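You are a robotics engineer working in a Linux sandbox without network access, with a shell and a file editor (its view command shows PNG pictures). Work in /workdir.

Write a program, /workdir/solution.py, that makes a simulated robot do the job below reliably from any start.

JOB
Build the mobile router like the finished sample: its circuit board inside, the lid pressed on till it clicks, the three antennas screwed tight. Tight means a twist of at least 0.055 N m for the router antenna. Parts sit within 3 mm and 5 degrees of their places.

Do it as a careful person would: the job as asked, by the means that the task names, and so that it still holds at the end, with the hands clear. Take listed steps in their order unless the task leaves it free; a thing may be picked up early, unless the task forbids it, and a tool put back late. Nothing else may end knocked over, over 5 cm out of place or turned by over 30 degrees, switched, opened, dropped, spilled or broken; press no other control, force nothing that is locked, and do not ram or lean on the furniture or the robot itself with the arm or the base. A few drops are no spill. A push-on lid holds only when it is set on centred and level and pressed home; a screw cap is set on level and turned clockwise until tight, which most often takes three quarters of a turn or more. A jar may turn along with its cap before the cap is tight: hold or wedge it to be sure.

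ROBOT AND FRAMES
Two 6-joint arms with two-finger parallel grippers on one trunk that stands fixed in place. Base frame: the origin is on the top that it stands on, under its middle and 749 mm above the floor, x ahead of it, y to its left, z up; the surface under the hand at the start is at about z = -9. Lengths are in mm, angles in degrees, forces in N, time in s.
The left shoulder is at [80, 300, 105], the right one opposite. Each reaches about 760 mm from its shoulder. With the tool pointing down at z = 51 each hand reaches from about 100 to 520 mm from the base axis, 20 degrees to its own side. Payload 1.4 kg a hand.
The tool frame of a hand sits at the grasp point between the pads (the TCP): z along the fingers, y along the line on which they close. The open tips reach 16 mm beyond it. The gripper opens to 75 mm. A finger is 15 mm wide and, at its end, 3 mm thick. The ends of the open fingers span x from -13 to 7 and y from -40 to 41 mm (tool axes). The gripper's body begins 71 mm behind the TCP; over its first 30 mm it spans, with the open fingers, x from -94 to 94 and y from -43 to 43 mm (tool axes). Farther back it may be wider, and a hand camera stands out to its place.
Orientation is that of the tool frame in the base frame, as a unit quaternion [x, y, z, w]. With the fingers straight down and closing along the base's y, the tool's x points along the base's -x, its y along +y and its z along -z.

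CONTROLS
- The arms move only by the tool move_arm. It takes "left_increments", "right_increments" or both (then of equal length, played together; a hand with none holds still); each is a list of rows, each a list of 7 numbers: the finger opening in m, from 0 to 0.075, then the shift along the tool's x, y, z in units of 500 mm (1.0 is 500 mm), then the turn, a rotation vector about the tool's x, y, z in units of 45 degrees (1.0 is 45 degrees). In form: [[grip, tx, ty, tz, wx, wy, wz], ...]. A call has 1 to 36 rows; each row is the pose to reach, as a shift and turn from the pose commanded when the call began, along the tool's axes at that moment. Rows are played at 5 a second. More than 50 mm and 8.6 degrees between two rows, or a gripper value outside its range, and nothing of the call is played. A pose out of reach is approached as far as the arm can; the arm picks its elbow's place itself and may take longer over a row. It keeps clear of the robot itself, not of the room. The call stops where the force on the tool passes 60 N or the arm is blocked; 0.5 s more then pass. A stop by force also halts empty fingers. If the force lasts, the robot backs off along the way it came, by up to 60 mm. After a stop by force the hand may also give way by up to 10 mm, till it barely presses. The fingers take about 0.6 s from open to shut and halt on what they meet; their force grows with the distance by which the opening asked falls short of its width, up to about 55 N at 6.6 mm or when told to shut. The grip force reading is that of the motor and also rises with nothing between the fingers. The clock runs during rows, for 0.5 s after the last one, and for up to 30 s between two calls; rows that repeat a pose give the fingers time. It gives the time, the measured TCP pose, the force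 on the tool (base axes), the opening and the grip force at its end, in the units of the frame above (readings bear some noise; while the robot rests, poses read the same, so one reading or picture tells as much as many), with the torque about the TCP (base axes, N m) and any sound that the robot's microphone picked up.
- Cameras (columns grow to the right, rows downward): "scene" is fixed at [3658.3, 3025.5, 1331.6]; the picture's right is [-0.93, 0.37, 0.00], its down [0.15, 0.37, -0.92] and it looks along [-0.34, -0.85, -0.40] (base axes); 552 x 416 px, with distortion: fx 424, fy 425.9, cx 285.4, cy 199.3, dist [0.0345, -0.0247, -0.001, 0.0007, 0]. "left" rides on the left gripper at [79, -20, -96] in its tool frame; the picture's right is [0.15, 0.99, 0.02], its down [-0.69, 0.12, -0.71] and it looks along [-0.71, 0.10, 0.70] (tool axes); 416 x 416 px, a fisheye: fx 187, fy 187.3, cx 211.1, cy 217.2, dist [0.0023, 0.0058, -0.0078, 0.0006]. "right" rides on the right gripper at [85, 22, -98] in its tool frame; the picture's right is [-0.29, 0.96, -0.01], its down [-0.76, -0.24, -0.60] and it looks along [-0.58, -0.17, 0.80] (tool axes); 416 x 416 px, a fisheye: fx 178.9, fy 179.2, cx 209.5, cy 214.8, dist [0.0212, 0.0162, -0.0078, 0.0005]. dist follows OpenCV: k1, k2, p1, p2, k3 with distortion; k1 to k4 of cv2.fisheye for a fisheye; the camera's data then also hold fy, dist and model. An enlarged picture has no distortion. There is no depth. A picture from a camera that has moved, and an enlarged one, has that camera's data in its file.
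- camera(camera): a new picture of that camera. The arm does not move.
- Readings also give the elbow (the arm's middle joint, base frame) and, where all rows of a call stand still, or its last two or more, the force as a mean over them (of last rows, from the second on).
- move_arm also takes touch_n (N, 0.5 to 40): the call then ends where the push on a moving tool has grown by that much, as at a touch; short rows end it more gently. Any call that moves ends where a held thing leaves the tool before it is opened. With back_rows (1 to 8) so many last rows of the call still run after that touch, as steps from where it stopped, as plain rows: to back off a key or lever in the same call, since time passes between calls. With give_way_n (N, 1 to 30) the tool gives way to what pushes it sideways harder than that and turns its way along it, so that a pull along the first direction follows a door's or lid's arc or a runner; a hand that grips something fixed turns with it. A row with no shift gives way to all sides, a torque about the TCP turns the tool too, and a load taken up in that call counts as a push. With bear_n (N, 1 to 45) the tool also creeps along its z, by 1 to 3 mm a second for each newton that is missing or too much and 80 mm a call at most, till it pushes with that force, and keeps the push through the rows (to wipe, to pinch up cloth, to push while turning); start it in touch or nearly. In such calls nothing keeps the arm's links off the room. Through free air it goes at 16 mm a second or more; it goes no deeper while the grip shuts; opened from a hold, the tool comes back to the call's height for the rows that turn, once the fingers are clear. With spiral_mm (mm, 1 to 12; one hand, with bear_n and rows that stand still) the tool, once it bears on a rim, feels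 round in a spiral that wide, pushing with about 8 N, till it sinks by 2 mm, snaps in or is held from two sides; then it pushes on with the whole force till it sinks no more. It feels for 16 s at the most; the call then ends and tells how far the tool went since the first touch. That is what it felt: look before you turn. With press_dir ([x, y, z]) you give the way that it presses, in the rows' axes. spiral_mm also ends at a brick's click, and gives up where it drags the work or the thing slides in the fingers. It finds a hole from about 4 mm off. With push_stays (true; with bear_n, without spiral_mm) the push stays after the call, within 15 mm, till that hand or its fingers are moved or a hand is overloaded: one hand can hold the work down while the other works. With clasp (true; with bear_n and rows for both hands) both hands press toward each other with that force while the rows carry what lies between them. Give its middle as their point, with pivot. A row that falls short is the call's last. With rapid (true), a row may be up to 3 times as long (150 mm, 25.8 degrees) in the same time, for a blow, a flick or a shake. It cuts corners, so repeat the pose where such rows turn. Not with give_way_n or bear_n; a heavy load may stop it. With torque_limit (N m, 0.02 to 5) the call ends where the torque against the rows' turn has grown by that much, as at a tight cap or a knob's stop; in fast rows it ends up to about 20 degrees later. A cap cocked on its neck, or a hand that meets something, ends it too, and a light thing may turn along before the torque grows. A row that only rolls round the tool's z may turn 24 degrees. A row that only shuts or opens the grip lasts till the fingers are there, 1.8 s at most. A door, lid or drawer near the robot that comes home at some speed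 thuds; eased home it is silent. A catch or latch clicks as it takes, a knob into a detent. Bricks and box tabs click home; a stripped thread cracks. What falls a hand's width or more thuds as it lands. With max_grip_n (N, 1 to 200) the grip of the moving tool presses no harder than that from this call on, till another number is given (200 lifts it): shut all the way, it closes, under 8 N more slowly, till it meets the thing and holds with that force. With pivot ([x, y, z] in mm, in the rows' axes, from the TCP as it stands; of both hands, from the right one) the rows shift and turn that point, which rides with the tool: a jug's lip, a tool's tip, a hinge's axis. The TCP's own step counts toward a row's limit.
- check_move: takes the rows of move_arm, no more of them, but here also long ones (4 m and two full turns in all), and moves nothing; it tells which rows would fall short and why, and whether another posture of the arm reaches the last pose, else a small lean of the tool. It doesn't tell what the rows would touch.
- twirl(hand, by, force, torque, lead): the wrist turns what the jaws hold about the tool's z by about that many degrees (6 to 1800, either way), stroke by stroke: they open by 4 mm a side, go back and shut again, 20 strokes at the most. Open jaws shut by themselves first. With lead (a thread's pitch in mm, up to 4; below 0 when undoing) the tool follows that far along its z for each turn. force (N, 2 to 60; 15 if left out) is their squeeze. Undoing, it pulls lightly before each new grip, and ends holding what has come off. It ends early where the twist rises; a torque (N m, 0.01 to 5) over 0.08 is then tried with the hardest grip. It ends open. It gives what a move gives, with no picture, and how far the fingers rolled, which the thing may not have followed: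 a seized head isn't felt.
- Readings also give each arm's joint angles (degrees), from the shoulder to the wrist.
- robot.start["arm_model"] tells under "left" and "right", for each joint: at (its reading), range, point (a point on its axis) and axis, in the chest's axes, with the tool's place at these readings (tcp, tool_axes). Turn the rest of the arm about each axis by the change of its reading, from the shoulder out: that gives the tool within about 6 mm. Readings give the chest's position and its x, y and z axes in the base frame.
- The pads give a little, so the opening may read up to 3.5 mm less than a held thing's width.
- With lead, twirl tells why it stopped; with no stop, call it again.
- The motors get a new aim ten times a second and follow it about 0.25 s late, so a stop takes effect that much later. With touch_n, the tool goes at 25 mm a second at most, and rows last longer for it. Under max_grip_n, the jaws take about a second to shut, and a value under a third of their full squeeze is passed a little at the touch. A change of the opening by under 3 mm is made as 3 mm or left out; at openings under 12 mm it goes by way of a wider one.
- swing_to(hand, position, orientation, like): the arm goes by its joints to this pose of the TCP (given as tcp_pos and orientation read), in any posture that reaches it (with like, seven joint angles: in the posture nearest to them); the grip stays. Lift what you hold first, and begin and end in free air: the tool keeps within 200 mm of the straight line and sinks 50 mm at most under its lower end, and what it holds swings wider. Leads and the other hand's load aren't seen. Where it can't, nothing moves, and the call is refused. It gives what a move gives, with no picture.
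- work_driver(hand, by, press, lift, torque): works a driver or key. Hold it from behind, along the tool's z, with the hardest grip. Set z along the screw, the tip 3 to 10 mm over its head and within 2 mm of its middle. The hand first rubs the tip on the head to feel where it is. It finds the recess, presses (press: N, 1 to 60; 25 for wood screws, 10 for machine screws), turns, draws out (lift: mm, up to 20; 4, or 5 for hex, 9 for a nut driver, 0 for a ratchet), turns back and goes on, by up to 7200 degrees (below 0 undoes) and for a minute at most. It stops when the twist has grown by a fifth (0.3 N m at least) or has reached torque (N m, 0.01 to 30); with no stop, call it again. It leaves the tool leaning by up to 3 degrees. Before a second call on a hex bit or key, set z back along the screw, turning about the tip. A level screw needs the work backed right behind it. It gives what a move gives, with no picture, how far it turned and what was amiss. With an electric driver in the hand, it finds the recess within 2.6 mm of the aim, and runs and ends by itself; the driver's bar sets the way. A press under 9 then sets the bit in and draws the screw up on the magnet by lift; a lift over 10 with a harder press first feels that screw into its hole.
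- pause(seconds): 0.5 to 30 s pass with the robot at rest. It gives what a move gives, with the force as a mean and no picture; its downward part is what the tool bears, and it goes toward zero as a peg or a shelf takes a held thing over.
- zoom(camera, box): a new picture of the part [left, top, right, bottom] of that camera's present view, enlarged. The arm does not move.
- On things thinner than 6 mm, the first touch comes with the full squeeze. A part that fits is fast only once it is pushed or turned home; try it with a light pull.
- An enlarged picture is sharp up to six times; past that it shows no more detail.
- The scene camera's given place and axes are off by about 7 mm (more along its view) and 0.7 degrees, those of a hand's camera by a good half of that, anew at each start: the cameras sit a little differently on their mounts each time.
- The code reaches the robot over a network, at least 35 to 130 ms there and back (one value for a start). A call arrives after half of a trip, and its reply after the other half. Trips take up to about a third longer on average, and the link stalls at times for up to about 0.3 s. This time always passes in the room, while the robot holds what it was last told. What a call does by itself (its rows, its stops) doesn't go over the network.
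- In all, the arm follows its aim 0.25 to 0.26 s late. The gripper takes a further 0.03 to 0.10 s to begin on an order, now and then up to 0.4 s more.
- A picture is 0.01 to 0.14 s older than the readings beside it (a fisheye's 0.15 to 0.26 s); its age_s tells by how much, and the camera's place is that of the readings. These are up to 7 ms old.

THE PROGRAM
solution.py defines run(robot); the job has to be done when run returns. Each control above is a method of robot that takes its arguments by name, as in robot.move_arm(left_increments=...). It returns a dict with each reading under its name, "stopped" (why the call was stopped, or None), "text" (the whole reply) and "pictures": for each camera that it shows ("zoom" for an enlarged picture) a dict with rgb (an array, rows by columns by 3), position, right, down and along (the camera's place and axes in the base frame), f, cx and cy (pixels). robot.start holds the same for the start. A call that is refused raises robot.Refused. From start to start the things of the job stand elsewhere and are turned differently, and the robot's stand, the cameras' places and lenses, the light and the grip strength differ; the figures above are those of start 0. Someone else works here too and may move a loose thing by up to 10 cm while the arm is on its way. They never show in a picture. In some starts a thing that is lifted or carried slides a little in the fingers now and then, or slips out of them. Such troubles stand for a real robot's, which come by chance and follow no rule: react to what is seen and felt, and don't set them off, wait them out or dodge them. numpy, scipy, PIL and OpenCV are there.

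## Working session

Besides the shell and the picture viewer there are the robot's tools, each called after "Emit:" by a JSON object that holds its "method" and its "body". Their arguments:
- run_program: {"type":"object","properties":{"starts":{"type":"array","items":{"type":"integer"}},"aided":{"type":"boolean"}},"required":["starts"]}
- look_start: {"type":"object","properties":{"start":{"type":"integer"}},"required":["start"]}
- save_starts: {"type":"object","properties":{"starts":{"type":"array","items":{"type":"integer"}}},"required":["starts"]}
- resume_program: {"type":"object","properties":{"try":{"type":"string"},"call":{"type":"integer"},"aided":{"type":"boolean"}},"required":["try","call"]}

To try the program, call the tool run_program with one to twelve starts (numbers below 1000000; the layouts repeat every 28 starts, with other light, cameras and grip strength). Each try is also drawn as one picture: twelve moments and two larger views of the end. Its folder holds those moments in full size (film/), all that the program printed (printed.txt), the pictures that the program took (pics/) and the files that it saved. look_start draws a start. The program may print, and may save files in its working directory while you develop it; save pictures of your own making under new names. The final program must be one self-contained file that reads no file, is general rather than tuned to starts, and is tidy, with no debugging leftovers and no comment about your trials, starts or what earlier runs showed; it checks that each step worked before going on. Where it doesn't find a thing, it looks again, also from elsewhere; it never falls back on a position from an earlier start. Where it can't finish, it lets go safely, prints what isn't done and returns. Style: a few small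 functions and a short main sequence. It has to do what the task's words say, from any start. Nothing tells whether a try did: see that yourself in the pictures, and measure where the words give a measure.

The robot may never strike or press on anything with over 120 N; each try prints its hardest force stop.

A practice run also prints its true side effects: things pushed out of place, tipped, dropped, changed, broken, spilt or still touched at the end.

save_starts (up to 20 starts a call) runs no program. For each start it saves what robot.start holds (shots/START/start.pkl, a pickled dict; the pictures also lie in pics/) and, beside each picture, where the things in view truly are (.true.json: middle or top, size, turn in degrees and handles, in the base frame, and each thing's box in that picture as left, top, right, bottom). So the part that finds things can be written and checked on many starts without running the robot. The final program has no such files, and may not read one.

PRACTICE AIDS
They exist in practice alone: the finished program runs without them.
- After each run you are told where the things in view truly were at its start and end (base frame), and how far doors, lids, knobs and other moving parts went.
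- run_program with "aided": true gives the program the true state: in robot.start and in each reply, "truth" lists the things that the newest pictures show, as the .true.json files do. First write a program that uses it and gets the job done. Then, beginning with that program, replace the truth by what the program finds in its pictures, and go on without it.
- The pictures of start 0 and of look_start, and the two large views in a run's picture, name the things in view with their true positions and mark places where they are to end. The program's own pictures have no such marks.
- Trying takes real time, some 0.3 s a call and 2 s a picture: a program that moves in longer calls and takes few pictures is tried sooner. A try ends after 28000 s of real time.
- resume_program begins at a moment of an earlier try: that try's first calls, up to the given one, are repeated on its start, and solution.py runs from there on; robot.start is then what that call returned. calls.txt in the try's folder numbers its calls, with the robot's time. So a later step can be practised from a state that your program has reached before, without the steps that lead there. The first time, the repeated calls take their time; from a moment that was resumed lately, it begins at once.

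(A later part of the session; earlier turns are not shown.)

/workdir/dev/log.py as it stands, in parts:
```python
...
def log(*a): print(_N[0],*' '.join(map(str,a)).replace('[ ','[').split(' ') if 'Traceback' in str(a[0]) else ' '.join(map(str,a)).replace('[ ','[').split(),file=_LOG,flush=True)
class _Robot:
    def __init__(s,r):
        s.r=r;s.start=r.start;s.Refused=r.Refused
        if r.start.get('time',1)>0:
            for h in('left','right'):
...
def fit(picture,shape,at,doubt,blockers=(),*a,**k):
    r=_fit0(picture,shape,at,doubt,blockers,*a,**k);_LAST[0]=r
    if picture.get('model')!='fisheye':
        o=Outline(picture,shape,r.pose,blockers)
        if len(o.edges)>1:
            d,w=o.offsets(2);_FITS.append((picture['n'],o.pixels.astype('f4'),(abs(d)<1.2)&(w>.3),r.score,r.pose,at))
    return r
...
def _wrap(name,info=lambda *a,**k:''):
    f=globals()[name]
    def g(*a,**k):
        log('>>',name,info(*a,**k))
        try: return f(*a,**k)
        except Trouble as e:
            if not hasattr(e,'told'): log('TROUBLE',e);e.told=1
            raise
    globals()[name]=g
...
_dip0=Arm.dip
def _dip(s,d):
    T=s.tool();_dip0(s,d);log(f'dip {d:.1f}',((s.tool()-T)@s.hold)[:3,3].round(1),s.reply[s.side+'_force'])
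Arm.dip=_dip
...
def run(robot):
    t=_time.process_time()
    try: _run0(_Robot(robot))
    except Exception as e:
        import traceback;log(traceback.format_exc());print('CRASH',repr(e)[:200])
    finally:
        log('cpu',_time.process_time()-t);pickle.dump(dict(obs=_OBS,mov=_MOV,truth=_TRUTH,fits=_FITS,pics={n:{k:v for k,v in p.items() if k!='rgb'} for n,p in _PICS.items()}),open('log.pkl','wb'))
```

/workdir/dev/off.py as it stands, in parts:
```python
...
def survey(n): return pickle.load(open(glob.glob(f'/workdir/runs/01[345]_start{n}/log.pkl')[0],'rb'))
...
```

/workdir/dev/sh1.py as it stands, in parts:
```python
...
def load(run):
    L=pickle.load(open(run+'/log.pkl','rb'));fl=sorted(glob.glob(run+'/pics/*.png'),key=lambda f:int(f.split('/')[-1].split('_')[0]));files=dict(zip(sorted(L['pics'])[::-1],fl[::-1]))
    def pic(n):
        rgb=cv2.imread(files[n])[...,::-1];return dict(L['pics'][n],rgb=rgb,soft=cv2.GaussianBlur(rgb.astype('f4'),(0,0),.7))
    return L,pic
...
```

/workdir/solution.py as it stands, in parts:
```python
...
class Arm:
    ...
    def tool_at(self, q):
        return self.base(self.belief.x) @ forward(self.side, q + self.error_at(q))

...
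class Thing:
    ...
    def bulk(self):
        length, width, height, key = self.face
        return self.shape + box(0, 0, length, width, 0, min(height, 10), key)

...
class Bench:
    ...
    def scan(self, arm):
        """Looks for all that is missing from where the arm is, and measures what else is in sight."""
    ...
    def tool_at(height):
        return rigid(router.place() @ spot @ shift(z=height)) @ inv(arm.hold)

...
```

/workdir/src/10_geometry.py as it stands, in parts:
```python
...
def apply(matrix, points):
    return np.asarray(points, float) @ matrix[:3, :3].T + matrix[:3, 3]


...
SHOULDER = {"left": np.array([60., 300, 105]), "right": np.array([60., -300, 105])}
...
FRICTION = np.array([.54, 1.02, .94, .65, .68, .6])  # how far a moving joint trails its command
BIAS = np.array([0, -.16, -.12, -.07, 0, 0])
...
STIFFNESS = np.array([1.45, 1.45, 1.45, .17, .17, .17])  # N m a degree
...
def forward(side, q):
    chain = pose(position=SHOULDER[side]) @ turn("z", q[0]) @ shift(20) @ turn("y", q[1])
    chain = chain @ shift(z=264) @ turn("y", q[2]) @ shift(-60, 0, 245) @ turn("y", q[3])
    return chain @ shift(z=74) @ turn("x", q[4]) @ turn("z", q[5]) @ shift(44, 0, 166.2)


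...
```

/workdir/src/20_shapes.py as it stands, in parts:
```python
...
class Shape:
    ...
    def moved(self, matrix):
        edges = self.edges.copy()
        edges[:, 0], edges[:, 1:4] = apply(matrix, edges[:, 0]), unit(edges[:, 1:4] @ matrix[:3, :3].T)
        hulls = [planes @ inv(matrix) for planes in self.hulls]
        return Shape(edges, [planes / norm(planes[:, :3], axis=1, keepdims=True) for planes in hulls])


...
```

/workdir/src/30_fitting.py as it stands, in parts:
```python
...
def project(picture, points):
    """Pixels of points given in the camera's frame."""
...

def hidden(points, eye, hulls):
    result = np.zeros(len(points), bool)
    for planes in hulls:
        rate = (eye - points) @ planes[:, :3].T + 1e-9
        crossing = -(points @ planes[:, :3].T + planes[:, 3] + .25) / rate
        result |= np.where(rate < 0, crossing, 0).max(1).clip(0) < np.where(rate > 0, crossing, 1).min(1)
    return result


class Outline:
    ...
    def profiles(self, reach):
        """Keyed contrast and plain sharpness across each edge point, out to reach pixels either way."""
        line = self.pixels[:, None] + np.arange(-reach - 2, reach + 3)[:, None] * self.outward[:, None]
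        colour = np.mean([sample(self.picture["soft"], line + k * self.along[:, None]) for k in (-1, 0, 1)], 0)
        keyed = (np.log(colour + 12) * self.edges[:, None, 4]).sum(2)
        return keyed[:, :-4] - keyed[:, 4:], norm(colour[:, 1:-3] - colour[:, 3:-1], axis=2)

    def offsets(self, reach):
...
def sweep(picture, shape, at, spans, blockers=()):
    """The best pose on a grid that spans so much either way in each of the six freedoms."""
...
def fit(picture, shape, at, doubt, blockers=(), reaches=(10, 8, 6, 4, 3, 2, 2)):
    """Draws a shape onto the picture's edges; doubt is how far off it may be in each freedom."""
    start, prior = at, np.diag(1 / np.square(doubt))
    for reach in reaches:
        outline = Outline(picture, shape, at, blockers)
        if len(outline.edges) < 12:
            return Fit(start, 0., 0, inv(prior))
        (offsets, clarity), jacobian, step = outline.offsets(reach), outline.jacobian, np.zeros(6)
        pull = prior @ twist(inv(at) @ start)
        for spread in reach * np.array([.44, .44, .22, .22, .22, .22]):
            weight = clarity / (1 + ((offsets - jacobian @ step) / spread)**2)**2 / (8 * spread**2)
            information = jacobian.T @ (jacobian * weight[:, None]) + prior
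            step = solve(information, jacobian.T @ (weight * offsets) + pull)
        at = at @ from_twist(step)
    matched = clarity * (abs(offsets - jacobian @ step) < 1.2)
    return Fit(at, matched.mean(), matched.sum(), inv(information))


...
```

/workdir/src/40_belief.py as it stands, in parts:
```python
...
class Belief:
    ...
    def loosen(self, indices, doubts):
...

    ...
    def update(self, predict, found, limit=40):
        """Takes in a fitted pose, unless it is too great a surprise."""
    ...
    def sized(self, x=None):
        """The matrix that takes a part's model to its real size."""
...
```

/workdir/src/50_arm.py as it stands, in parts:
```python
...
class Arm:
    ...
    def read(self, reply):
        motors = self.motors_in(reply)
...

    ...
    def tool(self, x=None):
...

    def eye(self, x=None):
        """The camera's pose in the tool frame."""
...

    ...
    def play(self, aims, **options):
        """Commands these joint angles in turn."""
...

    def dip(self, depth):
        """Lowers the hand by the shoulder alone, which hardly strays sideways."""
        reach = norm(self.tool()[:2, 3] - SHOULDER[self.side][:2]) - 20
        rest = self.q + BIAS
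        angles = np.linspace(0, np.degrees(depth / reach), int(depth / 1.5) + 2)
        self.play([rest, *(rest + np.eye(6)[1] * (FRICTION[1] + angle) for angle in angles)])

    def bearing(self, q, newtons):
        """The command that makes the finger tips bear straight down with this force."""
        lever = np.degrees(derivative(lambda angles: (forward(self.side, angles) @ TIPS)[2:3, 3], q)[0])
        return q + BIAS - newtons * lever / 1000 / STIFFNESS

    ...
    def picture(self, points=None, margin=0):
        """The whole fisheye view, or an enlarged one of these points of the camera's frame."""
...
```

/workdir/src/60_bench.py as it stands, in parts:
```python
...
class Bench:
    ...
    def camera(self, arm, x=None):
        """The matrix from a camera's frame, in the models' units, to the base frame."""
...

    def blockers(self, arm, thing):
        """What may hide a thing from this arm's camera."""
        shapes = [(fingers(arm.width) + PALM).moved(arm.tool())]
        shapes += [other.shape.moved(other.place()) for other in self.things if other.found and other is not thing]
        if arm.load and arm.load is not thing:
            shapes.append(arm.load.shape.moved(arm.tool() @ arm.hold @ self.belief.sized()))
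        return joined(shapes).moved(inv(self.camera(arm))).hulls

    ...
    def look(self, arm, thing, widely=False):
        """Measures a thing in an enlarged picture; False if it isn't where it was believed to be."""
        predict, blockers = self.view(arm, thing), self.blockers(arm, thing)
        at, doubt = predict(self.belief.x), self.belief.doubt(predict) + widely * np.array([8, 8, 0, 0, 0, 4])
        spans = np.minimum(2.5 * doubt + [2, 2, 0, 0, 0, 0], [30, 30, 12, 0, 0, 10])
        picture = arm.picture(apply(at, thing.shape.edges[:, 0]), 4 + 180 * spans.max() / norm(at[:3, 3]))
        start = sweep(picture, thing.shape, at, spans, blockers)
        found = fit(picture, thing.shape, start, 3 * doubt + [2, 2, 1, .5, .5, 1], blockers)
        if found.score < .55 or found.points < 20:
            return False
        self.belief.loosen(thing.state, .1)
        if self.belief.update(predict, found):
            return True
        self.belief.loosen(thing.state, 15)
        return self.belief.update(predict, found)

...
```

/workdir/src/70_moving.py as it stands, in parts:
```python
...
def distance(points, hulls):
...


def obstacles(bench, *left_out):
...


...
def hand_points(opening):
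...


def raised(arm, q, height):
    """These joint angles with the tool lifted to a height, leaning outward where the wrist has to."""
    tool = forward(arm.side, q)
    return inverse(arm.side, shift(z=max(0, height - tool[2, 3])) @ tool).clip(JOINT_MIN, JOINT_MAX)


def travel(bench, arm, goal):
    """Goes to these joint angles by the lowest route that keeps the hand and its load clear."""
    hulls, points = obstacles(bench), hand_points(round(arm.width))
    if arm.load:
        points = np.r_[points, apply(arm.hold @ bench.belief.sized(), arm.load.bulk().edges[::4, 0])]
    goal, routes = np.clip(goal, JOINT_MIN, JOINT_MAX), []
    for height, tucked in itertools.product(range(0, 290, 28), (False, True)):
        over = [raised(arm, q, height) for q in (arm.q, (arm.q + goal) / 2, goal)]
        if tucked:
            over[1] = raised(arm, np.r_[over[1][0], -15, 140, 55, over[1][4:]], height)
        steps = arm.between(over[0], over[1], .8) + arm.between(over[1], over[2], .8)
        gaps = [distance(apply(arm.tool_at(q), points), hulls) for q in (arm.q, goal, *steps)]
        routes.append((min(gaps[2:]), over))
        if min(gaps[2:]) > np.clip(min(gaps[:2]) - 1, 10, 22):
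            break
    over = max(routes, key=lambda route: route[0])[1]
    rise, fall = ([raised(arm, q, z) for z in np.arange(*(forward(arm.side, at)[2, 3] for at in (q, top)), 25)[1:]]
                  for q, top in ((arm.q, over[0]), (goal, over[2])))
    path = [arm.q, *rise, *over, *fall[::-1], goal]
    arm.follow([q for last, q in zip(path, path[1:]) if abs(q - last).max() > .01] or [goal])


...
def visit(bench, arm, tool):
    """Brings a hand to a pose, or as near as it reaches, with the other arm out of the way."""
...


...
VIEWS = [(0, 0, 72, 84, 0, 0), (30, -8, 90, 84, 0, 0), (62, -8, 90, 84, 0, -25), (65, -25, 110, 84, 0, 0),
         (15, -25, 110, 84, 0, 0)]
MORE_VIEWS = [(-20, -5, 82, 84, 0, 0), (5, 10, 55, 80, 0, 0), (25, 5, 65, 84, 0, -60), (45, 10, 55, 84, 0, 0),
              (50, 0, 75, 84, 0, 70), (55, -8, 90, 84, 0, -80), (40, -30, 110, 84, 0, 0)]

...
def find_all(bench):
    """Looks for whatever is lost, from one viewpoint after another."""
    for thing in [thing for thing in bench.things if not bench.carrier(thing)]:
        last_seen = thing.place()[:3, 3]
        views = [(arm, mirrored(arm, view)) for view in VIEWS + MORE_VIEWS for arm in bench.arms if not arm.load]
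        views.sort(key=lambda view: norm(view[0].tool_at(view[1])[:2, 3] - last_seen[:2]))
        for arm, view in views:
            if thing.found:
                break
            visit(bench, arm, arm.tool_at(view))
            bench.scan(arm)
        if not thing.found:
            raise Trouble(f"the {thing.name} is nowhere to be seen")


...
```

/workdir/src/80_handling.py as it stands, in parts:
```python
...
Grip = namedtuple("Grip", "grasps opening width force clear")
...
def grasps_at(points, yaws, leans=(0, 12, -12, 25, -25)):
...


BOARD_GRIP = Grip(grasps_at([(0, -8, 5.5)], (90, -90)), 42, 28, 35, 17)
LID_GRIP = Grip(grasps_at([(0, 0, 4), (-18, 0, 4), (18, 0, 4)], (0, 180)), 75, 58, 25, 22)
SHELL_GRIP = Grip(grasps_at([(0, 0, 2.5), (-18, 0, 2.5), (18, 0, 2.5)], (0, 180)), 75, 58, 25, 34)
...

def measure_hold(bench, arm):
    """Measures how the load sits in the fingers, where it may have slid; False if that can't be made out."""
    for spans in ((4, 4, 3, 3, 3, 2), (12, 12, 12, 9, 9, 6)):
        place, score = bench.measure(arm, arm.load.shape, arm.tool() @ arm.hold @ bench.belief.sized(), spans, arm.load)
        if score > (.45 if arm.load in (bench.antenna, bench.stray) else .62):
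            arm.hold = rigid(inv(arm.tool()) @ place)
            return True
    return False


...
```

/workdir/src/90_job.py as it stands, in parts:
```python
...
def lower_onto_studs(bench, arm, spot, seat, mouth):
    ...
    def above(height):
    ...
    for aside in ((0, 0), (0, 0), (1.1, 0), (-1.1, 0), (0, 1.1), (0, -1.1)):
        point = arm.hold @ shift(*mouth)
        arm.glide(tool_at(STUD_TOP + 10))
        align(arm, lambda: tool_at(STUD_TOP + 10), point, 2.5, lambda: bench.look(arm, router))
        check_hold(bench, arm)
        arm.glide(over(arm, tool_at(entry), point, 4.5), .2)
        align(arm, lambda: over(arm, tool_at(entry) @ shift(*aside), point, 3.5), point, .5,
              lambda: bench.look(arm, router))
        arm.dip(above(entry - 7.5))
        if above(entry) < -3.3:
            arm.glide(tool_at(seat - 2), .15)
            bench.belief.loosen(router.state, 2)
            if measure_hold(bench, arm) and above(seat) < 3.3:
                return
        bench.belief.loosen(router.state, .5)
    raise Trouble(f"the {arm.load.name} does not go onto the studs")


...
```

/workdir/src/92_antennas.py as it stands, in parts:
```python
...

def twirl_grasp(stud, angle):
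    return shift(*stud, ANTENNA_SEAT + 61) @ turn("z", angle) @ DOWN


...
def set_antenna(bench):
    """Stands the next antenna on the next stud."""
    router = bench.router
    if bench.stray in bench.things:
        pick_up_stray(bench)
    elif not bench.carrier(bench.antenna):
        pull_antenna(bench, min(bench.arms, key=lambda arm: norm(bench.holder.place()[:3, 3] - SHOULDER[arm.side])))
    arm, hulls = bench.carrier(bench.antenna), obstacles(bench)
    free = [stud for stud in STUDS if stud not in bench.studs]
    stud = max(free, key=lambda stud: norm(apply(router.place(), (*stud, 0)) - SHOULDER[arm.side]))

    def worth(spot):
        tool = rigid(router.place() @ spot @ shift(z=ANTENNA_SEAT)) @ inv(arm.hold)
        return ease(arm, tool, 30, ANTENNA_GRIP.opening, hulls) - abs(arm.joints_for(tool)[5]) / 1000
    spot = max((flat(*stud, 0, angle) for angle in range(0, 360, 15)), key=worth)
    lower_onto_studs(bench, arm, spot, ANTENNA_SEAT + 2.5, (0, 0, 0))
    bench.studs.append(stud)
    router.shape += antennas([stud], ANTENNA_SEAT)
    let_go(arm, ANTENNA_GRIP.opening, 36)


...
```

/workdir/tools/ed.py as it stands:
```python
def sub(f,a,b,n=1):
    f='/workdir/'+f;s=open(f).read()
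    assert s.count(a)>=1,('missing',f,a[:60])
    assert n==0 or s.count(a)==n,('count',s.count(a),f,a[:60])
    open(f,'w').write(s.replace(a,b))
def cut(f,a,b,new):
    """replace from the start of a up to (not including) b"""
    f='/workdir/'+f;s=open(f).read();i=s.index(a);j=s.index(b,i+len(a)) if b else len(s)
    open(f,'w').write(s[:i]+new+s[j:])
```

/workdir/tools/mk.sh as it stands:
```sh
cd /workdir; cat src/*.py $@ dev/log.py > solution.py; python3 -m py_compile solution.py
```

```bash
cd /workdir && cat dev/off.py; cat dev/sh1.py; cat tools/show.py; ls dev tools; ls shots | head -40 | tr '\n' ' '
```

```text
import glob,pickle,sys,time
for f in sorted(glob.glob('/workdir/src/*.py')): exec(compile(open(f).read(),f,'exec'))
sys.path.insert(0,'/workdir/tools');from plot import plot,grid
np.set_printoptions(linewidth=200,suppress=True,precision=2)
NAMES={'board':'router circuit board','lid':'router lid','shell':'router bottom shell','holder':'antenna holder'};LEN={'board':112,'lid':124,'shell':124,'holder':130}
def survey(n): return pickle.load(open(glob.glob(f'/workdir/runs/01[345]_start{n}/log.pkl')[0],'rb'))
def soft(p): return dict(p,soft=cv2.GaussianBlur(p['rgb'].astype('f4'),(0,0),.7))
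def campose(p): return pose(Rotation.from_matrix(np.transpose([p[k] for k in('right','down','along')])).as_matrix(),p['position'])
def draw(p,shape,at,blockers=(),k=1,im=None):
    if im is None: im=cv2.resize(p['rgb'][:,:,::-1],None,fx=k,fy=k,interpolation=cv2.INTER_CUBIC)
    o=Outline(soft(p),shape,at,blockers)
    if len(o.edges)<2: return im
    d,w=o.offsets(2)
    for a,g in zip(o.pixels,(np.abs(d)<1.2)&(w>.3)): cv2.circle(im,tuple(np.round(((a+.5)*k-.5)*8).astype(int)),7,(255,0,255) if g else (255,255,0),-1,cv2.LINE_AA,3)
    return im
exec(open('/workdir/dev/off.py').read())
import glob,pickle
def load(run):
    L=pickle.load(open(run+'/log.pkl','rb'));fl=sorted(glob.glob(run+'/pics/*.png'),key=lambda f:int(f.split('/')[-1].split('_')[0]));files=dict(zip(sorted(L['pics'])[::-1],fl[::-1]))
    def pic(n):
        rgb=cv2.imread(files[n])[...,::-1];return dict(L['pics'][n],rgb=rgb,soft=cv2.GaussianBlur(rgb.astype('f4'),(0,0),.7))
    return L,pic
if __name__=='__main__':
  V={'old':SHELL,'top':mark(0,0,124,58,10,GREY)+mark(0,0,118,52,10,-LIGHT),'top.3':mark(0,0,124,58,10,GREY+.3*LIGHT)+mark(0,0,118,52,10,-LIGHT),'top1.5':mark(0,0,124,58,10,1.5*GREY+.3*LIGHT)+mark(0,0,118,52,10,-LIGHT)}
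  for run in sorted(glob.glob('/workdir/runs/01[78]_*'))+glob.glob('/workdir/runs/020_*'):
    L,pic=load(run);R=[]
    for o in L.get('obs',[]):
        if o['thing']=='shell' and o['ok'] and not o['load'] and o['n']<80:
            p=pic(o['n']);R.append([fit(p,s+PINS,o['fit'][0],[3,3,3,2,2,2]).score for s in V.values()])
    if R: print(run[-11:],len(R),np.mean(R,0).round(2),np.min(R,0).round(2))
import os
if os.path.exists('/workdir/v/t.jpg'): os.remove('/workdir/v/t.jpg')
import sys,glob,pickle,cv2,numpy as np
sys.path.insert(0,'/workdir/tools');from plot import grid
# show.py rundir cols scale calls... (call numbers or a-b; suffix r = raw)
run=glob.glob('/workdir/runs/'+sys.argv[1])[0];cols,k=int(sys.argv[2]),float(sys.argv[3]);L=pickle.load(open(run+'/log.pkl','rb'));ims=[]
fl=sorted(glob.glob(run+'/pics/*.png'),key=lambda f:int(f.split('/')[-1].split('_')[0]));files=dict(zip(sorted(L['pics'])[::-1],fl[::-1]));off=0
for a in sys.argv[4:]:
    raw=a.endswith('r');r=[int(x) for x in a.rstrip('r').split('-')]
    for n in range(r[0],r[-1]+1):
        if n not in L['pics']: continue
        im=cv2.resize(cv2.imread(files[n+off]),None,fx=k,fy=k,interpolation=cv2.INTER_CUBIC if k>1 else cv2.INTER_AREA);F=[f for f in L['fits'] if f[0]==n]
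        if len(F)>3: F=[max(F,key=lambda f:f[3])]
        for f in F*(not raw):
            for p,g in zip(f[1],f[2]): cv2.circle(im,tuple(np.round(((p+.5)*k-.5)*8).astype(int)),6,(255,0,255) if g else (255,255,0),-1,cv2.LINE_AA,3)
        cv2.putText(im,f'{n} '+' '.join('%.2f'%f[3] for f in F),(3,14),0,.5,(0,255,255),1);ims.append(im)
cv2.imwrite('/workdir/v/t.jpg',grid(ims,cols),[cv2.IMWRITE_JPEG_QUALITY,92])
dev:
an7.py
an8.py
base0.py
cal1.py
cal2.pkl
cal2.py
cal3.py
cal4.py
det0.pkl
det1.pkl
det1.py
det2.py
e1.py
e10.py
e11.py
e12.py
e13.py
e14.py
e15.py
e16.py
e2.py
e3.py
e4.py
e5.py
e6.py
e7.py
e8.py
e9.py
fing.pkl
fing.py
fing2.py
fit1.py
fit2.py
fits.pkl
fits2.pkl
log.py
models0.py
mos.py
off.py
par.py
sh1.py
t.py
vis0.py

tools:
crop.py
ed.py
lg.sh
mk.sh
mont.py
ov.py
plot.py
show.py
0 1 10 11 12 13 14 15 16 17 18 19 2 20 21 22 23 24 25 26 27 3 4 5 6 7 8 9 
```

```bash
cd /workdir && cat > /tmp/e.py <<'E'
exec(open('/workdir/tools/ed.py').read())
sub('src/92_antennas.py','''def twirl_grasp(''','''TIGHT = .055  # N m


def twirl_grasp(''')
sub('src/92_antennas.py','stud = max(free, key','stud = min(free, key')
sub('src/30_fitting.py','''    matched = clarity * (abs(offsets - jacobian @ step) < 1.2)
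''','''    matched = clarity * (abs(offsets - jacobian @ step) < np.clip(.4 * picture["f"] / norm(at[:3, 3]), 1.2, 2))
''')
sub('src/30_fitting.py','''        return keyed[:, :-4] - keyed[:, 4:], norm(colour[:, 1:-3] - colour[:, 3:-1], axis=2)
''','''        return np.nan_to_num([keyed[:, :-4] - keyed[:, 4:], norm(colour[:, 1:-3] - colour[:, 3:-1], axis=2)])
''')
sub('src/30_fitting.py','''def hidden(''','''def blank_out(picture, points):
    """Takes what these points of the camera's frame span out of a picture."""
    outline = cv2.convexHull(project(picture, points).clip(-2000, 2000).astype("i4"))
    covered = cv2.fillConvexPoly(np.zeros(picture["soft"].shape[:2], "u1"), outline, 1)
    picture["soft"][cv2.dilate(covered, np.ones((3, 3))) > 0] = np.nan


def hidden(''')
sub('src/60_bench.py','''        start = sweep(picture, thing.shape, at, spans, blockers)
        found = fit(picture, thing.shape, start, 3 * doubt + [2, 2, 1, .5, .5, 1], blockers)
        if found.score < .55 or found.points < 20:
            return False
        self.belief.loosen(thing.state, .1)
        if self.belief.update(predict, found):
            return True
        self.belief.loosen(thing.state, 15)
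''','''        if arm.load:
            blank_out(picture, apply(inv(self.camera(arm)) @ self.held(arm), arm.load.shape.edges[:, 0]))
        start = sweep(picture, thing.shape, at, spans, blockers)
        found = fit(picture, thing.shape, start, 3 * doubt + [2, 2, 1, .5, .5, 1], blockers)
        if found.score < .55 or found.points < 15:
            return False
        self.belief.loosen(thing.state, .1)
        if self.belief.update(predict, found):
            return True
        self.belief.loosen(thing.state, 15 * (found.points > 40))
''')
sub('src/60_bench.py','''    def blockers(self''','''    def held(self, arm):
        """The matrix that takes the model of an arm's load to where it is."""
        return arm.tool() @ arm.hold @ self.belief.sized()

    def blockers(self''')
sub('src/60_bench.py','arm.load.shape.moved(arm.tool() @ arm.hold @ self.belief.sized())','arm.load.shape.moved(self.held(arm))')
sub('src/80_handling.py','arm.load.shape, arm.tool() @ arm.hold @ bench.belief.sized(), spans','arm.load.shape, bench.held(arm), spans')
sub('src/80_handling.py','(.45 if arm.load','(.38 if arm.load')
sub('src/80_handling.py','''LID_GRIP = Grip(grasps_at([(0, 0, 4), (-18, 0, 4), (18, 0, 4)], (0, 180)), 75, 58, 25, 22)''',
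'''LID_GRIP = Grip(grasps_at([(-20, 0, 4), (0, 0, 4)], [0]) + grasps_at([(20, 0, 4), (0, 0, 4)], [180]), 75, 58, 25, 22)''')
cut('src/50_arm.py','    def dip(','    def bearing(','''    def dip(self, depth, newtons):
        """Lowers the hand against such a force by the shoulder alone, which hardly strays sideways."""
        reach = norm(self.tool()[:2, 3] - SHOULDER[self.side][:2]) - 20
        rest = self.q + BIAS
        angles = np.linspace(0, np.degrees(depth / reach) + newtons * reach / 1000 / STIFFNESS[1], 9)
        self.play([rest, *(rest + np.eye(6)[1] * (FRICTION[1] + angle) for angle in angles)])

''')
sub('src/90_job.py','arm.dip(above(entry - 7.5))','arm.dip(above(entry - 4.5), 4)')
sub('src/90_job.py','''            if measure_hold(bench, arm) and above(seat) < 3.3:
''','''            measure_hold(bench, arm)
            if above(seat) < 3.3:
''')
sub('dev/log.py','''def _dip(s,d):
    T=s.tool();_dip0(s,d)''','''def _dip(s,d,n):
    T=s.tool();_dip0(s,d,n)''')
sub('dev/log.py','''    def g(*a,**k):
        log('>>\'''','''    @functools.wraps(f)
    def g(*a,**k):
        log('>>\'''')
E
python3 /tmp/e.py && python3 - <<'E'
exec(open('/workdir/dev/off.py').read())
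S=survey(16);print(S.keys());print({k:[(t['centre'],t['yaw']) for t in v] for k,v in S['truth'].items()})
for v in VIEWS+MORE_VIEWS+[(0,-10,130,84,0,0),(0,-25,135,84,0,0),(0,-30,130,84,0,0),(0,-15,115,84,0,0),(0,-40,130,84,0,0)]:
    T=forward('right',np.array(v,float));c=apply(T,[85,22,-98]);d=T[:3,:3]@[-.62,-.1,.77];print(v,T[:3,3].round(),c.round(),(c-d*c[2]/d[2]).round())
E
```

```text
dict_keys(['log', 'truth', 'start'])Traceback (most recent call last):
  File "<stdin>", line 2, in <module>
TypeError: string indices must be integers, not 'str'
```

```bash
cd /workdir && python3 - <<'E'
exec(open('/workdir/dev/off.py').read())
S=survey(16);print(S['start'].keys());
for k,v in S['truth'].items(): print(k,v['centre'],v['yaw'],v['size'])
for v in VIEWS+MORE_VIEWS+[(0,-10,130,84,0,0),(0,-25,135,84,0,0),(0,-30,130,84,0,0),(0,-15,115,84,0,0),(0,-40,130,84,0,0),(0,0,105,84,0,0),(0,10,100,84,0,0)]:
    T=forward('right',np.array(v,float));c=apply(T,[85,22,-98]);d=T[:3,:3]@[-.62,-.1,.77];print(v,T[:3,3].round(),c.round(),(c-d*c[2]/d[2]).round())
E
```

```text
dict_keys(['stopped', 'text', 'time', 'left_tcp_pos', 'left_orientation', 'left_force', 'left_ft_torque', 'left_width', 'left_finger_force', 'left_joint angles', 'left_elbow', 'right_tcp_pos', 'right_orientation', 'right_force', 'right_ft_torque', 'right_width', 'right_finger_force', 'right_joint angles', 'right_elbow', 'chest position', 'chest axes', 'head pan, tilt', 'truth', 'pictures', 'arm_model'])
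router bottom shell [194.0, -105.0, 15.0] 107.0 [121.0, 57.0, 38.0]
router circuit board [382.0, -285.0, 4.0] -85.0 [109.0, 45.0, 17.0]
router lid [373.0, -23.0, 5.0] -114.0 [121.0, 57.0, 18.0]
antenna holder [167.0, 138.0, 8.0] -56.0 [127.0, 39.0, 23.0]
(0, 0, 72, 84, 0, 0) [ 352. -300.  264.] [ 234. -278.  319.] [ 857. -349.    0.]
(30, -8, 90, 84, 0, 0) [ 262. -184.  216.] [ 159. -218.  291.] [515. -68.   0.]
(62, -8, 90, 84, 0, -25) [ 188. -100.  217.] [ 151. -202.  291.] [254. 168.   0.]
(65, -25, 110, 84, 0, 0) [ 123. -164.  181.] [  60. -247.  261.] [228.  16.   0.]
(15, -25, 110, 84, 0, 0) [ 205. -261.  181.] [ 100. -266.  261.] [ 410. -226.    0.]
(-20, -5, 82, 84, 0, 0) [ 303. -389.  240.] [ 205. -329.  305.] [ 641. -550.    0.]
(5, 10, 55, 80, 0, 0) [ 423. -268.  301.] [ 296. -257.  332.] [1449. -278.    0.]
(25, 5, 65, 84, 0, -60) [ 383. -192.  283.] [ 320. -290.  344.] [601. 197.   0.]
(45, 10, 55, 84, 0, 0) [306. -54. 294.] [ 204. -125.  335.] [918. 450.   0.]
(50, 0, 75, 84, 0, 70) [230. -34. 261.] [135. -10. 349.] [507. -62.   0.]
(55, -8, 90, 84, 0, -80) [ 249. -105.  225.] [ 281. -199.  311.] [163.  94.   0.]
(40, -30, 110, 84, 0, 0) [ 169. -208.  192.] [  72. -261.  263.] [388. -57.   0.]
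(0, -10, 130, 84, 0, 0) [ 138. -300.   93.] [ 101. -278.  217.] [ 158. -301.    0.]
(0, -25, 135, 84, 0, 0) [ 118. -300.   94.] [  60. -278.  210.] [ 157. -301.    0.]
(0, -30, 130, 84, 0, 0) [ 139. -300.  114.] [  61. -278.  217.] [ 212. -305.    0.]
(0, -15, 115, 84, 0, 0) [ 203. -300.  140.] [ 125. -278.  244.] [ 294. -308.    0.]
(0, -40, 130, 84, 0, 0) [ 137. -300.  124.] [  42. -278.  212.] [ 253. -308.    0.]
(0, 0, 105, 84, 0, 0) [ 251. -300.  133.] [ 183. -278.  243.] [ 322. -306.    0.]
(0, 10, 100, 84, 0, 0) [ 276. -300.  115.] [ 217. -278.  231.] [ 324. -304.    0.]
```

```bash
cd /workdir && cat dev/det1.py; cat dev/det2.py | head -30
```

```text
exec(open('dev/off.py').read())
SH={'shell':SHELL+PINS,'board':BOARD,'lid':LID,'holder':joined([HOLDER]+[ANTENNA.moved(shift(x,y,4)) for x,y in SOCKETS])}
FACE={'shell':(124,58,8,GREY),'board':(112,46,2,GREEN),'lid':(124,58,14,LIGHT),'holder':(130,40,20,WOOD)}
res=[];t0=time.time()
for n in range(int(sys.argv[1]),28,2):
    d=survey(n)
    for vi,e in enumerate([e for e in d['log'] if e['kind']=='view']):
        p=soft(e['pic']);C=campose(p);tool=forward(e['side'],e['q']);bl=fingers(75).moved(inv(C)@tool).hulls
        for k in SH:
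            t=d['truth'][NAMES[k]];f=FACE[k]
            for rank,(x,y,yaw) in enumerate(rectangles(p,C,(f[0],f[1],f[2]-4,f[3]))):
                F=[fit(p,SH[k],sweep(p,SH[k],inv(C)@flat(x,y,-4,yaw+fl),(6,6,0,0,0,4),bl),(8,8,12,2,2,5),bl,(5,4,3,2,2)) for fl in(0,180)]
                F.sort(key=lambda f:-f.score);W=C@F[0].pose
                res.append((n,vi,k,rank,F[0].score,F[1].score,F[0].points,norm(W[:2,3]-t['centre'][:2]),(heading(W[:,0])-t['yaw']+180)%360-180,W[0,3],W[1,3],norm(F[0].pose[:3,3])))
pickle.dump(res,open(f'dev/det{sys.argv[1]}.pkl','wb'));print(time.time()-t0)
exec(open('dev/off.py').read())
R=pickle.load(open('dev/det0.pkl','rb'))+pickle.load(open('dev/det1.pkl','rb'))
for k in NAMES:
    G=[r for r in R if r[2]==k and r[7]<70 and abs(r[8])<15];Fl=[r for r in R if r[2]==k and r[7]<70 and abs(r[8])>165]
    if k=='holder': G+=Fl;Fl=[]
    B=[r for r in R if r[2]==k and r not in G and r not in Fl]
    print(k,len(G),len(Fl),len(B),'good',np.percentile([r[4] for r in G],[5,25,50,90]),'bad',np.percentile([r[4] for r in B],[50,75,90,99,100]),'ranks',np.bincount([r[3] for r in G]))
    print('   n views',[sum(r[0]==n for r in G) for n in range(28)]);print('   best',np.array([max([r[4] for r in G if r[0]==n]+[0]) for n in range(28)]))
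```

```bash
cd /workdir && cat > /tmp/e.py <<'E'
exec(open('/workdir/tools/ed.py').read())
sub('src/70_moving.py','''def raised(''','''def moving_points(bench, arm):
    """Points of a hand and its load, in the tool frame."""
    load = apply(arm.hold @ bench.belief.sized(), arm.load.bulk().edges[::4, 0]) if arm.load else np.zeros((0, 3))
    return np.r_[hand_points(round(arm.width)), load]


def raised(''')
sub('src/70_moving.py','''    hulls, points = obstacles(bench), hand_points(round(arm.width))
    if arm.load:
        points = np.r_[points, apply(arm.hold @ bench.belief.sized(), arm.load.bulk().edges[::4, 0])]
''','''    hulls, points = obstacles(bench), moving_points(bench, arm)
''')
sub('src/70_moving.py','''for arm in bench.arms if not arm.load]
        views.sort(key=lambda view: norm(view[0].tool_at(view[1])[:2, 3] - last_seen[:2]))
        for arm, view in views:
            if thing.found:
                break
            visit(bench, arm, arm.tool_at(view))
            bench.scan(arm)
''','''for arm in bench.arms]
        views.sort(key=lambda view: norm(apply(view[0].tool_at(view[1]), (-60, 0, 0))[:2] - last_seen[:2]))
        for arm, view in views:
            if not thing.found and distance(apply(arm.tool_at(view), moving_points(bench, arm)), obstacles(bench)) > 15:
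                visit(bench, arm, arm.tool_at(view))
                bench.scan(arm)
''')
sub('src/70_moving.py','(40, -30, 110, 84, 0, 0)]','(40, -30, 110, 84, 0, 0),\n              (-20, -25, 115, 84, 0, 0)]')
sub('dev/log.py','''        log('>>',name,info(*a,**k))
''','''        log('>>',name,info(*a,**k))
        b=next((x for x in a if isinstance(x,Bench)),None)
        if b: _ST.append((name,_N[0],b.belief.x.copy(),b.belief.covariance.copy()))
        if name in('insert_board','tighten'): log(*[f'{t.name} {b.belief.x[t.state].round().astype(int)}' for t in b.things],'scale',b.belief.x[:2])
''')
sub('dev/log.py','_MOV=[]','_MOV=[];_ST=[]')
sub('dev/log.py','dict(obs=_OBS,','dict(st=_ST,obs=_OBS,')
E
python3 /tmp/e.py && sh tools/mk.sh && python3 -m pyflakes solution.py 2>&1 | head
```

```text
python3.13: No module named pyflakes
```

Emit:
{"method": "run_program", "body": {"starts": [5,16,22,23]}}

```text
start 5: the program ran to its end; ended at 1099 s after 853 calls; force stops 0; side effects: none; picture: runs/030_start5/film.png
truly, at the start (base frame, mm): router bottom shell middle [269.0, 72.0, 16.0], turned -166.0 degrees; router circuit board middle [166.0, -30.0, 5.0], turned -98.0 degrees; router lid middle [303.0, -87.0, 6.0], turned 105.0 degrees
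truly, at the end (base frame, mm): router bottom shell middle [261.0, 79.0, 16.0], turned -174.0 degrees; router circuit board middle [260.0, 80.0, 11.0], turned -174.0 degrees; router lid middle [261.0, 79.0, 17.0], turned -174.0 degrees; router antenna middle [302.0, 70.0, 65.0], turned 180.0 degrees; router antenna middle [262.0, 66.0, 65.0], turned 126.0 degrees; router antenna middle [222.0, 62.0, 65.0], turned 132.0 degrees; antenna holder middle [79.0, 104.0, 8.0], turned -102.0 degrees
The router is built.

start 16: the program ran to its end; ended at 1017 s after 767 calls; force stops 0; side effects: none; picture: runs/030_start16/film.png
truly, at the start (base frame, mm): router bottom shell middle [194.0, -105.0, 15.0], turned 107.0 degrees; router circuit board middle [382.0, -285.0, 4.0], turned -85.0 degrees; router lid middle [373.0, -23.0, 5.0], turned -114.0 degrees; router antenna middle [142.0, 175.0, 40.0], turned 134.0 degrees; router antenna middle [167.0, 138.0, 40.0], turned 34.0 degrees; router antenna middle [191.0, 102.0, 40.0], turned 61.0 degrees; antenna holder middle [167.0, 138.0, 8.0], turned -56.0 degrees
truly, at the end (base frame, mm): router bottom shell middle [174.0, -63.0, 15.0], turned -6.0 degrees; router circuit board middle [175.0, -63.0, 10.0], turned -6.0 degrees; router lid middle [174.0, -63.0, 17.0], turned -6.0 degrees; router antenna middle [135.0, -45.0, 66.0], turned -16.0 degrees; router antenna middle [217.0, -53.0, 66.0], turned 49.0 degrees; router antenna middle [176.0, -49.0, 66.0], turned -42.0 degrees; antenna holder middle [167.0, 138.0, 8.0], turned -56.0 degrees
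The router is built.

start 22: the program ran to its end; ended at 1003 s after 735 calls; force stops 0; side effects: none; picture: runs/030_start22/film.png
truly, at the start (base frame, mm): router bottom shell middle [271.0, 78.0, 12.0], turned 19.0 degrees; router lid middle [336.0, -178.0, 2.0], turned 23.0 degrees; antenna holder middle [158.0, 100.0, 4.0], turned -95.0 degrees
truly, at the end (base frame, mm): router bottom shell middle [270.0, 82.0, 12.0], turned -14.0 degrees; router circuit board middle [269.0, 82.0, 7.0], turned -14.0 degrees; router lid middle [270.0, 82.0, 13.0], turned -14.0 degrees; router antenna middle [312.0, 86.0, 62.0], turned -76.0 degrees; router antenna middle [273.0, 95.0, 62.0], turned 48.0 degrees; router antenna middle [234.0, 105.0, 62.0], turned -46.0 degrees; antenna holder middle [159.0, 97.0, 4.0], turned -95.0 degrees
The router is built.

start 23: the program ran to its end; ended at 896 s after 688 calls; force stops 0; side effects: none; picture: runs/030_start23/film.png
truly, at the start (base frame, mm): router bottom shell middle [300.0, -11.0, 15.0], turned -125.0 degrees; router circuit board middle [219.0, -224.0, 4.0], turned -73.0 degrees; router lid middle [327.0, -269.0, 4.0], turned -78.0 degrees; router antenna middle [249.0, 232.0, 40.0], turned -34.0 degrees; router antenna middle [246.0, 187.0, 40.0], turned 134.0 degrees; router antenna middle [242.0, 142.0, 40.0], turned 67.0 degrees; antenna holder middle [246.0, 187.0, 7.0], turned -94.0 degrees
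truly, at the end (base frame, mm): router bottom shell middle [222.0, 29.0, 15.0], turned -157.0 degrees; router circuit board middle [223.0, 29.0, 10.0], turned -156.0 degrees; router lid middle [222.0, 29.0, 16.0], turned -157.0 degrees; router antenna middle [267.0, 33.0, 67.0], turned 92.0 degrees; router antenna middle [228.0, 16.0, 67.0], turned -84.0 degrees; router antenna middle [189.0, -1.0, 67.0], turned 77.0 degrees; antenna holder middle [246.0, 186.0, 7.0], turned -94.0 degrees
The router is built.
```

```bash
cd /workdir && for s in 5 16 22 23; do echo == $s; grep -E "stroke|TROUBLE|heard|dip|False|surprise|cpu" runs/030_start$s/log.txt | cut -c1-130; done; cat runs/030_start5/printed.txt; ls runs/030_start5
```

```text
== 5
72 dip 8.0 [-2.4 1.1 -10.3] [-3.2, 1.8, 0.5]
119 dip 8.2 [-2.5 1.3 -9.5] [-1.8, 1.9, 2.6]
134 move_arm 151.8 ['heard: snap']
163 dip 8.6 [-1.3 2.1 -9.7] [-2.3, 3.1, 1.6]
200 stroke l False 3 7 3 1 6 2 5 3 5 4 2 1 1 0 2 2 0 1 1
230 stroke l False 2 4 4 3 6 4 4 5 3 2 0 2 6 4 2 3 5 3 5
261 stroke l False 4 4 7 1 4 5 4 4 3 4 3 3 2 4 4 0 3 1
296 stroke l False 2 4 5 4 6 1 5 4 3 3 2 2 3 1 2 1 2 3
326 stroke l False 6 6 3 3 4 9 2 5 4 2 3 -3 3 3 5 3 3 4 2
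367 stroke l True 2 5 8 3 3 6 1 2 2 8 6 7 17 9 12 17 10 8 17 9 11 15 8 9 13 5 13 13 14 13
413 dip 9.4 [-1.2 1.4 -10.9] [-0.6, 1.1, 1.2]
445 stroke l False 2 5 7 3 1 4 4 2 3 2 2 3 3 0 1 1 4 4
475 stroke l False 1 4 6 2 3 7 3 1 2 3 3 6 1 1 2 3 5 2 0 2 1
504 stroke l False 6 3 6 3 4 4 5 3 3 5 2 3 0 2 2 2 3 3
532 stroke l False 1 6 1 5 3 1 3 4 6 1 3 2 5 3 2 4 1 2 0
562 stroke l False 6 3 1 7 2 4 4 4 4 1 4 2 -1 2 2 2 -1 0 0
607 stroke l True 6 3 2 4 6 2 4 3 2 8 6 4 15 10 7 11 7 9 12 10 10 9 8 8 10 8 12 15 14 11
639 dip 8.5 [-1.5 0.4 -10.3] [0.2, 1.0, 3.1]
679 stroke l False 5 5 5 2 2 0 2 0 1 0 -1 -2 1 0 -4 0
712 stroke l False 5 3 3 1 4 1 0 -1 0 -2 2 0 1 0 -1 4
742 stroke l False 2 3 2 5 8 2 -1 1 3 0 -2 0 -1 3 -1 2 -2
767 stroke l False 1 0 4 2 1 0 5 1 3 1 3 2 3 4 1 -1
792 stroke l False 3 1 1 1 2 2 2 0 1 3 3 1 -1 0 0 0
828 stroke l False 2 0 6 3 2 1 3 1 1 6 8 6 18 9 8 14 9 8 14 8 12 12 8 10 13 7 8
840 stroke l True 13 11 10
853 cpu 22.446185812000003
== 16
105 dip 7.7 [-0.7 -3. -9.1] [-1.5, -2.1, 1.7]
148 look l shell False 0.47/25 [183 -96 80] d [0. 0. 0.]
151 dip 8.9 [-1.4 1.9 -12.4] [0.0, 1.4, 0.5]
182 move_arm 211.8 ['heard: snap']
230 dip 9.1 [-0.5 1.5 -11.5] [-1.3, 3.0, 0.8]
279 stroke l False 2 5 2 5 1 3 2 0 1 -1 4 2 1 4 0
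303 stroke l False 3 2 2 2 2 5 2 1 3 -1 1 2 4 3 1
333 stroke l False -1 3 3 0 1 5 2 4 2 1 1 4 8 0 1 2 4
357 stroke l False -1 3 0 3 0 1 2 3 3 -1 -1 1 1 3 3
386 stroke l False 5 6 4 1 1 3 3 4 6 0 1 6 4 2 3 -1 0 4 3 2
401 stroke l True 3 7 21 24
437 dip 7.8 [-1.1 1.2 -9. ] [-3.0, 2.9, 2.4]
473 stroke l False 6 -1 1 3 2 1 3 4 4 3 4 3 2 2 4 0 3
503 stroke l False 1 3 3 5 3 2 0 1 0 3 2 0 3 5 6 0 4
530 stroke l False 3 4 5 1 2 1 4 2 1 1 2 2 3 2 3 1
555 stroke l False 2 3 1 5 2 5 3 1 0 3 2 -1 -1 4 0 0
585 stroke l True -1 1 0 0 0 3 3 0 2 2 0 0 0 5 14 23 24
615 dip 8.3 [0.3 2.2 -8.2] [0.7, 1.7, 2.9]
648 stroke l False 1 3 1 1 3 2 4 1 3 2 2 1 2 -1 2 2
675 stroke l False 3 2 4 4 3 3 0 2 4 0 2 2 1 -1 4 2
700 stroke l False 2 4 3 1 3 4 2 1 3 2 2 1 3 3 2 4
725 stroke l False 3 2 2 4 2 4 1 2 3 -1 -1 -1 2 2 -2 -1
754 stroke l True 3 2 4 2 1 2 0 4 2 4 1 4 6 7 5 21 26 23
767 cpu 23.393019975999998
== 22
69 dip 6.7 [-1.1 0.9 -8. ] [-0.2, 0.2, 1.4]
102 look r shell False 0.40/25 [276 78 18] d [0. 0. 0.]
104 look r shell False 0.36/22 [276 78 18] d [0. 0. 0.]
105 dip 8.0 [-1.8 -0.6 -9.6] [-0.3, -1.2, 1.8]
123 move_arm 153.9 ['heard: snap']
143 dip 9.2 [-1.1 1.8 -9.5] [-1.6, 2.5, 3.0]
176 stroke l False 6 0 0 2 5 3 5 5 3 5 6 3 3 3 1 3 3 2 3
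208 stroke l False 4 6 0 4 3 6 4 2 5 4 5 4 1 3 5 4 4 3 3
236 stroke l False 1 2 3 4 5 5 3 6 2 3 3 3 4 2 3 3 2
264 stroke l False 5 4 3 2 4 5 8 4 5 4 3 4 5 4 3 3 1
292 stroke l False 3 4 3 5 3 5 3 4 3 4 3 6 1 3 3 1 6 0 3
321 stroke l True 3 3 2 3 4 4 4 6 5 5 5 4 3 4 7 4 8 9 21 20
355 dip 8.0 [-0.9 1.6 -8.9] [-2.2, 0.3, 3.4]
397 stroke l False 1 0 0 3 2 2 1 2 4 1 4 3 5 2 1 4
426 stroke l False 5 3 -2 1 3 3 3 1 4 3 4 3 1 -1 4 4
452 stroke l False 0 1 1 2 2 5 2 3 1 4 7 0 1 4 2 5 3
478 stroke l False 2 2 -1 -1 3 4 3 4 3 4 2 4 2 6 1 0 3
503 stroke l False 1 3 2 3 1 3 5 4 2 4 4 4 4 4 4 2
533 stroke l True 4 3 2 5 1 3 1 3 3 3 -1 1 4 6 7 3 22 28 23
563 dip 9.3 [-0.7 0.8 -9.4] [-1.6, 1.7, 2.6]
594 stroke l False 4 2 1 1 4 4 3 2 2 3 1 4 2 2 1 3
619 stroke l False 3 0 1 3 1 5 1 4 3 3 2 5 4 3 1 0
644 stroke l False 0 0 0 1 3 -1 -1 2 3 4 3 0 -1 5 5 2
669 stroke l False -2 2 5 3 0 2 2 4 3 2 2 1 1 1 2 2
694 stroke l False 2 -1 3 0 3 0 2 4 -1 0 1 2 2 3 4 2
722 stroke l True 1 3 4 0 1 1 3 2 3 0 1 7 2 4 16 22 22
735 cpu 19.654145500000002
== 23
55 surprise [0.92 -4.56 0.15 -0.14 0.11 -2.28]
83 dip 8.3 [-0.8 -1.6 -10.2] [-1.1, -0.6, 1.1]
115 look r shell False 0.48/30 [306 -14 -125] d [0. 0. 0.]
117 look r shell False 0.45/28 [306 -14 -125] d [0. 0. 0.]
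118 dip 9.0 [-1.8 -1. -10. ] [-1.8, -1.7, 1.6]
130 move_arm 152.0 ['heard: snap']
182 dip 9.4 [ 0.2 1.1 -11.5] [-0.9, 1.7, 2.3]
217 stroke l False 4 6 2 0 1 5 4 4 3 5 0 4 2 3 2 6 -3 -2 3
248 stroke l False 6 0 2 3 5 5 3 4 5 4 6 1 3 7 3 2 2 4 3 2
283 stroke l False 4 6 2 5 6 1 5 5 3 5 4 4 6 4 3 5 4 4 6 4 -1 4
312 stroke l False 4 4 0 6 1 3 4 4 7 5 3 3 5 7 4 4 5 4 0 2
332 stroke l True 3 3 4 6 3 5 3 4 9 10 11
364 dip 7.5 [-0.7 1.2 -10. ] [-1.0, 2.3, 2.0]
393 stroke l False 3 4 3 3 4 1 3 2 0 3 4 5 1 2 3 1
419 stroke l False 5 5 5 7 2 0 5 5 3 4 4 2 4 3 4 4 4
452 stroke l False 4 0 5 6 -1 3 3 3 6 1 5 4 5 5 5 6 0 1 7 4 3 1
482 stroke l False 4 3 1 3 5 3 5 4 2 5 0 3 2 3 6 4 0
509 stroke l True 7 5 4 4 3 4 6 0 1 5 9 10 10 11 12 12
539 dip 8.9 [-1. 0.9 -9.5] [0.2, 1.5, 2.3]
574 stroke l False 5 4 3 3 3 4 5 3 3 3 5 4 7 6 3 5 3 3
603 stroke l False 1 5 4 6 1 2 5 3 1 3 2 3 4 5 4 2 4 8 3 3
631 stroke l False 6 1 2 2 4 4 6 2 5 3 1 1 4 3 4 1 2 4 1
658 stroke l False 5 2 5 3 2 4 4 5 6 2 1 3 2 4 5 3 5 4
676 stroke l True 1 2 5 10 7 10 14 10 15
688 cpu 22.444635152
The router is built.
calls.txt
film
film.png
log.pkl
log.txt
pics
printed.txt
solution.py
```

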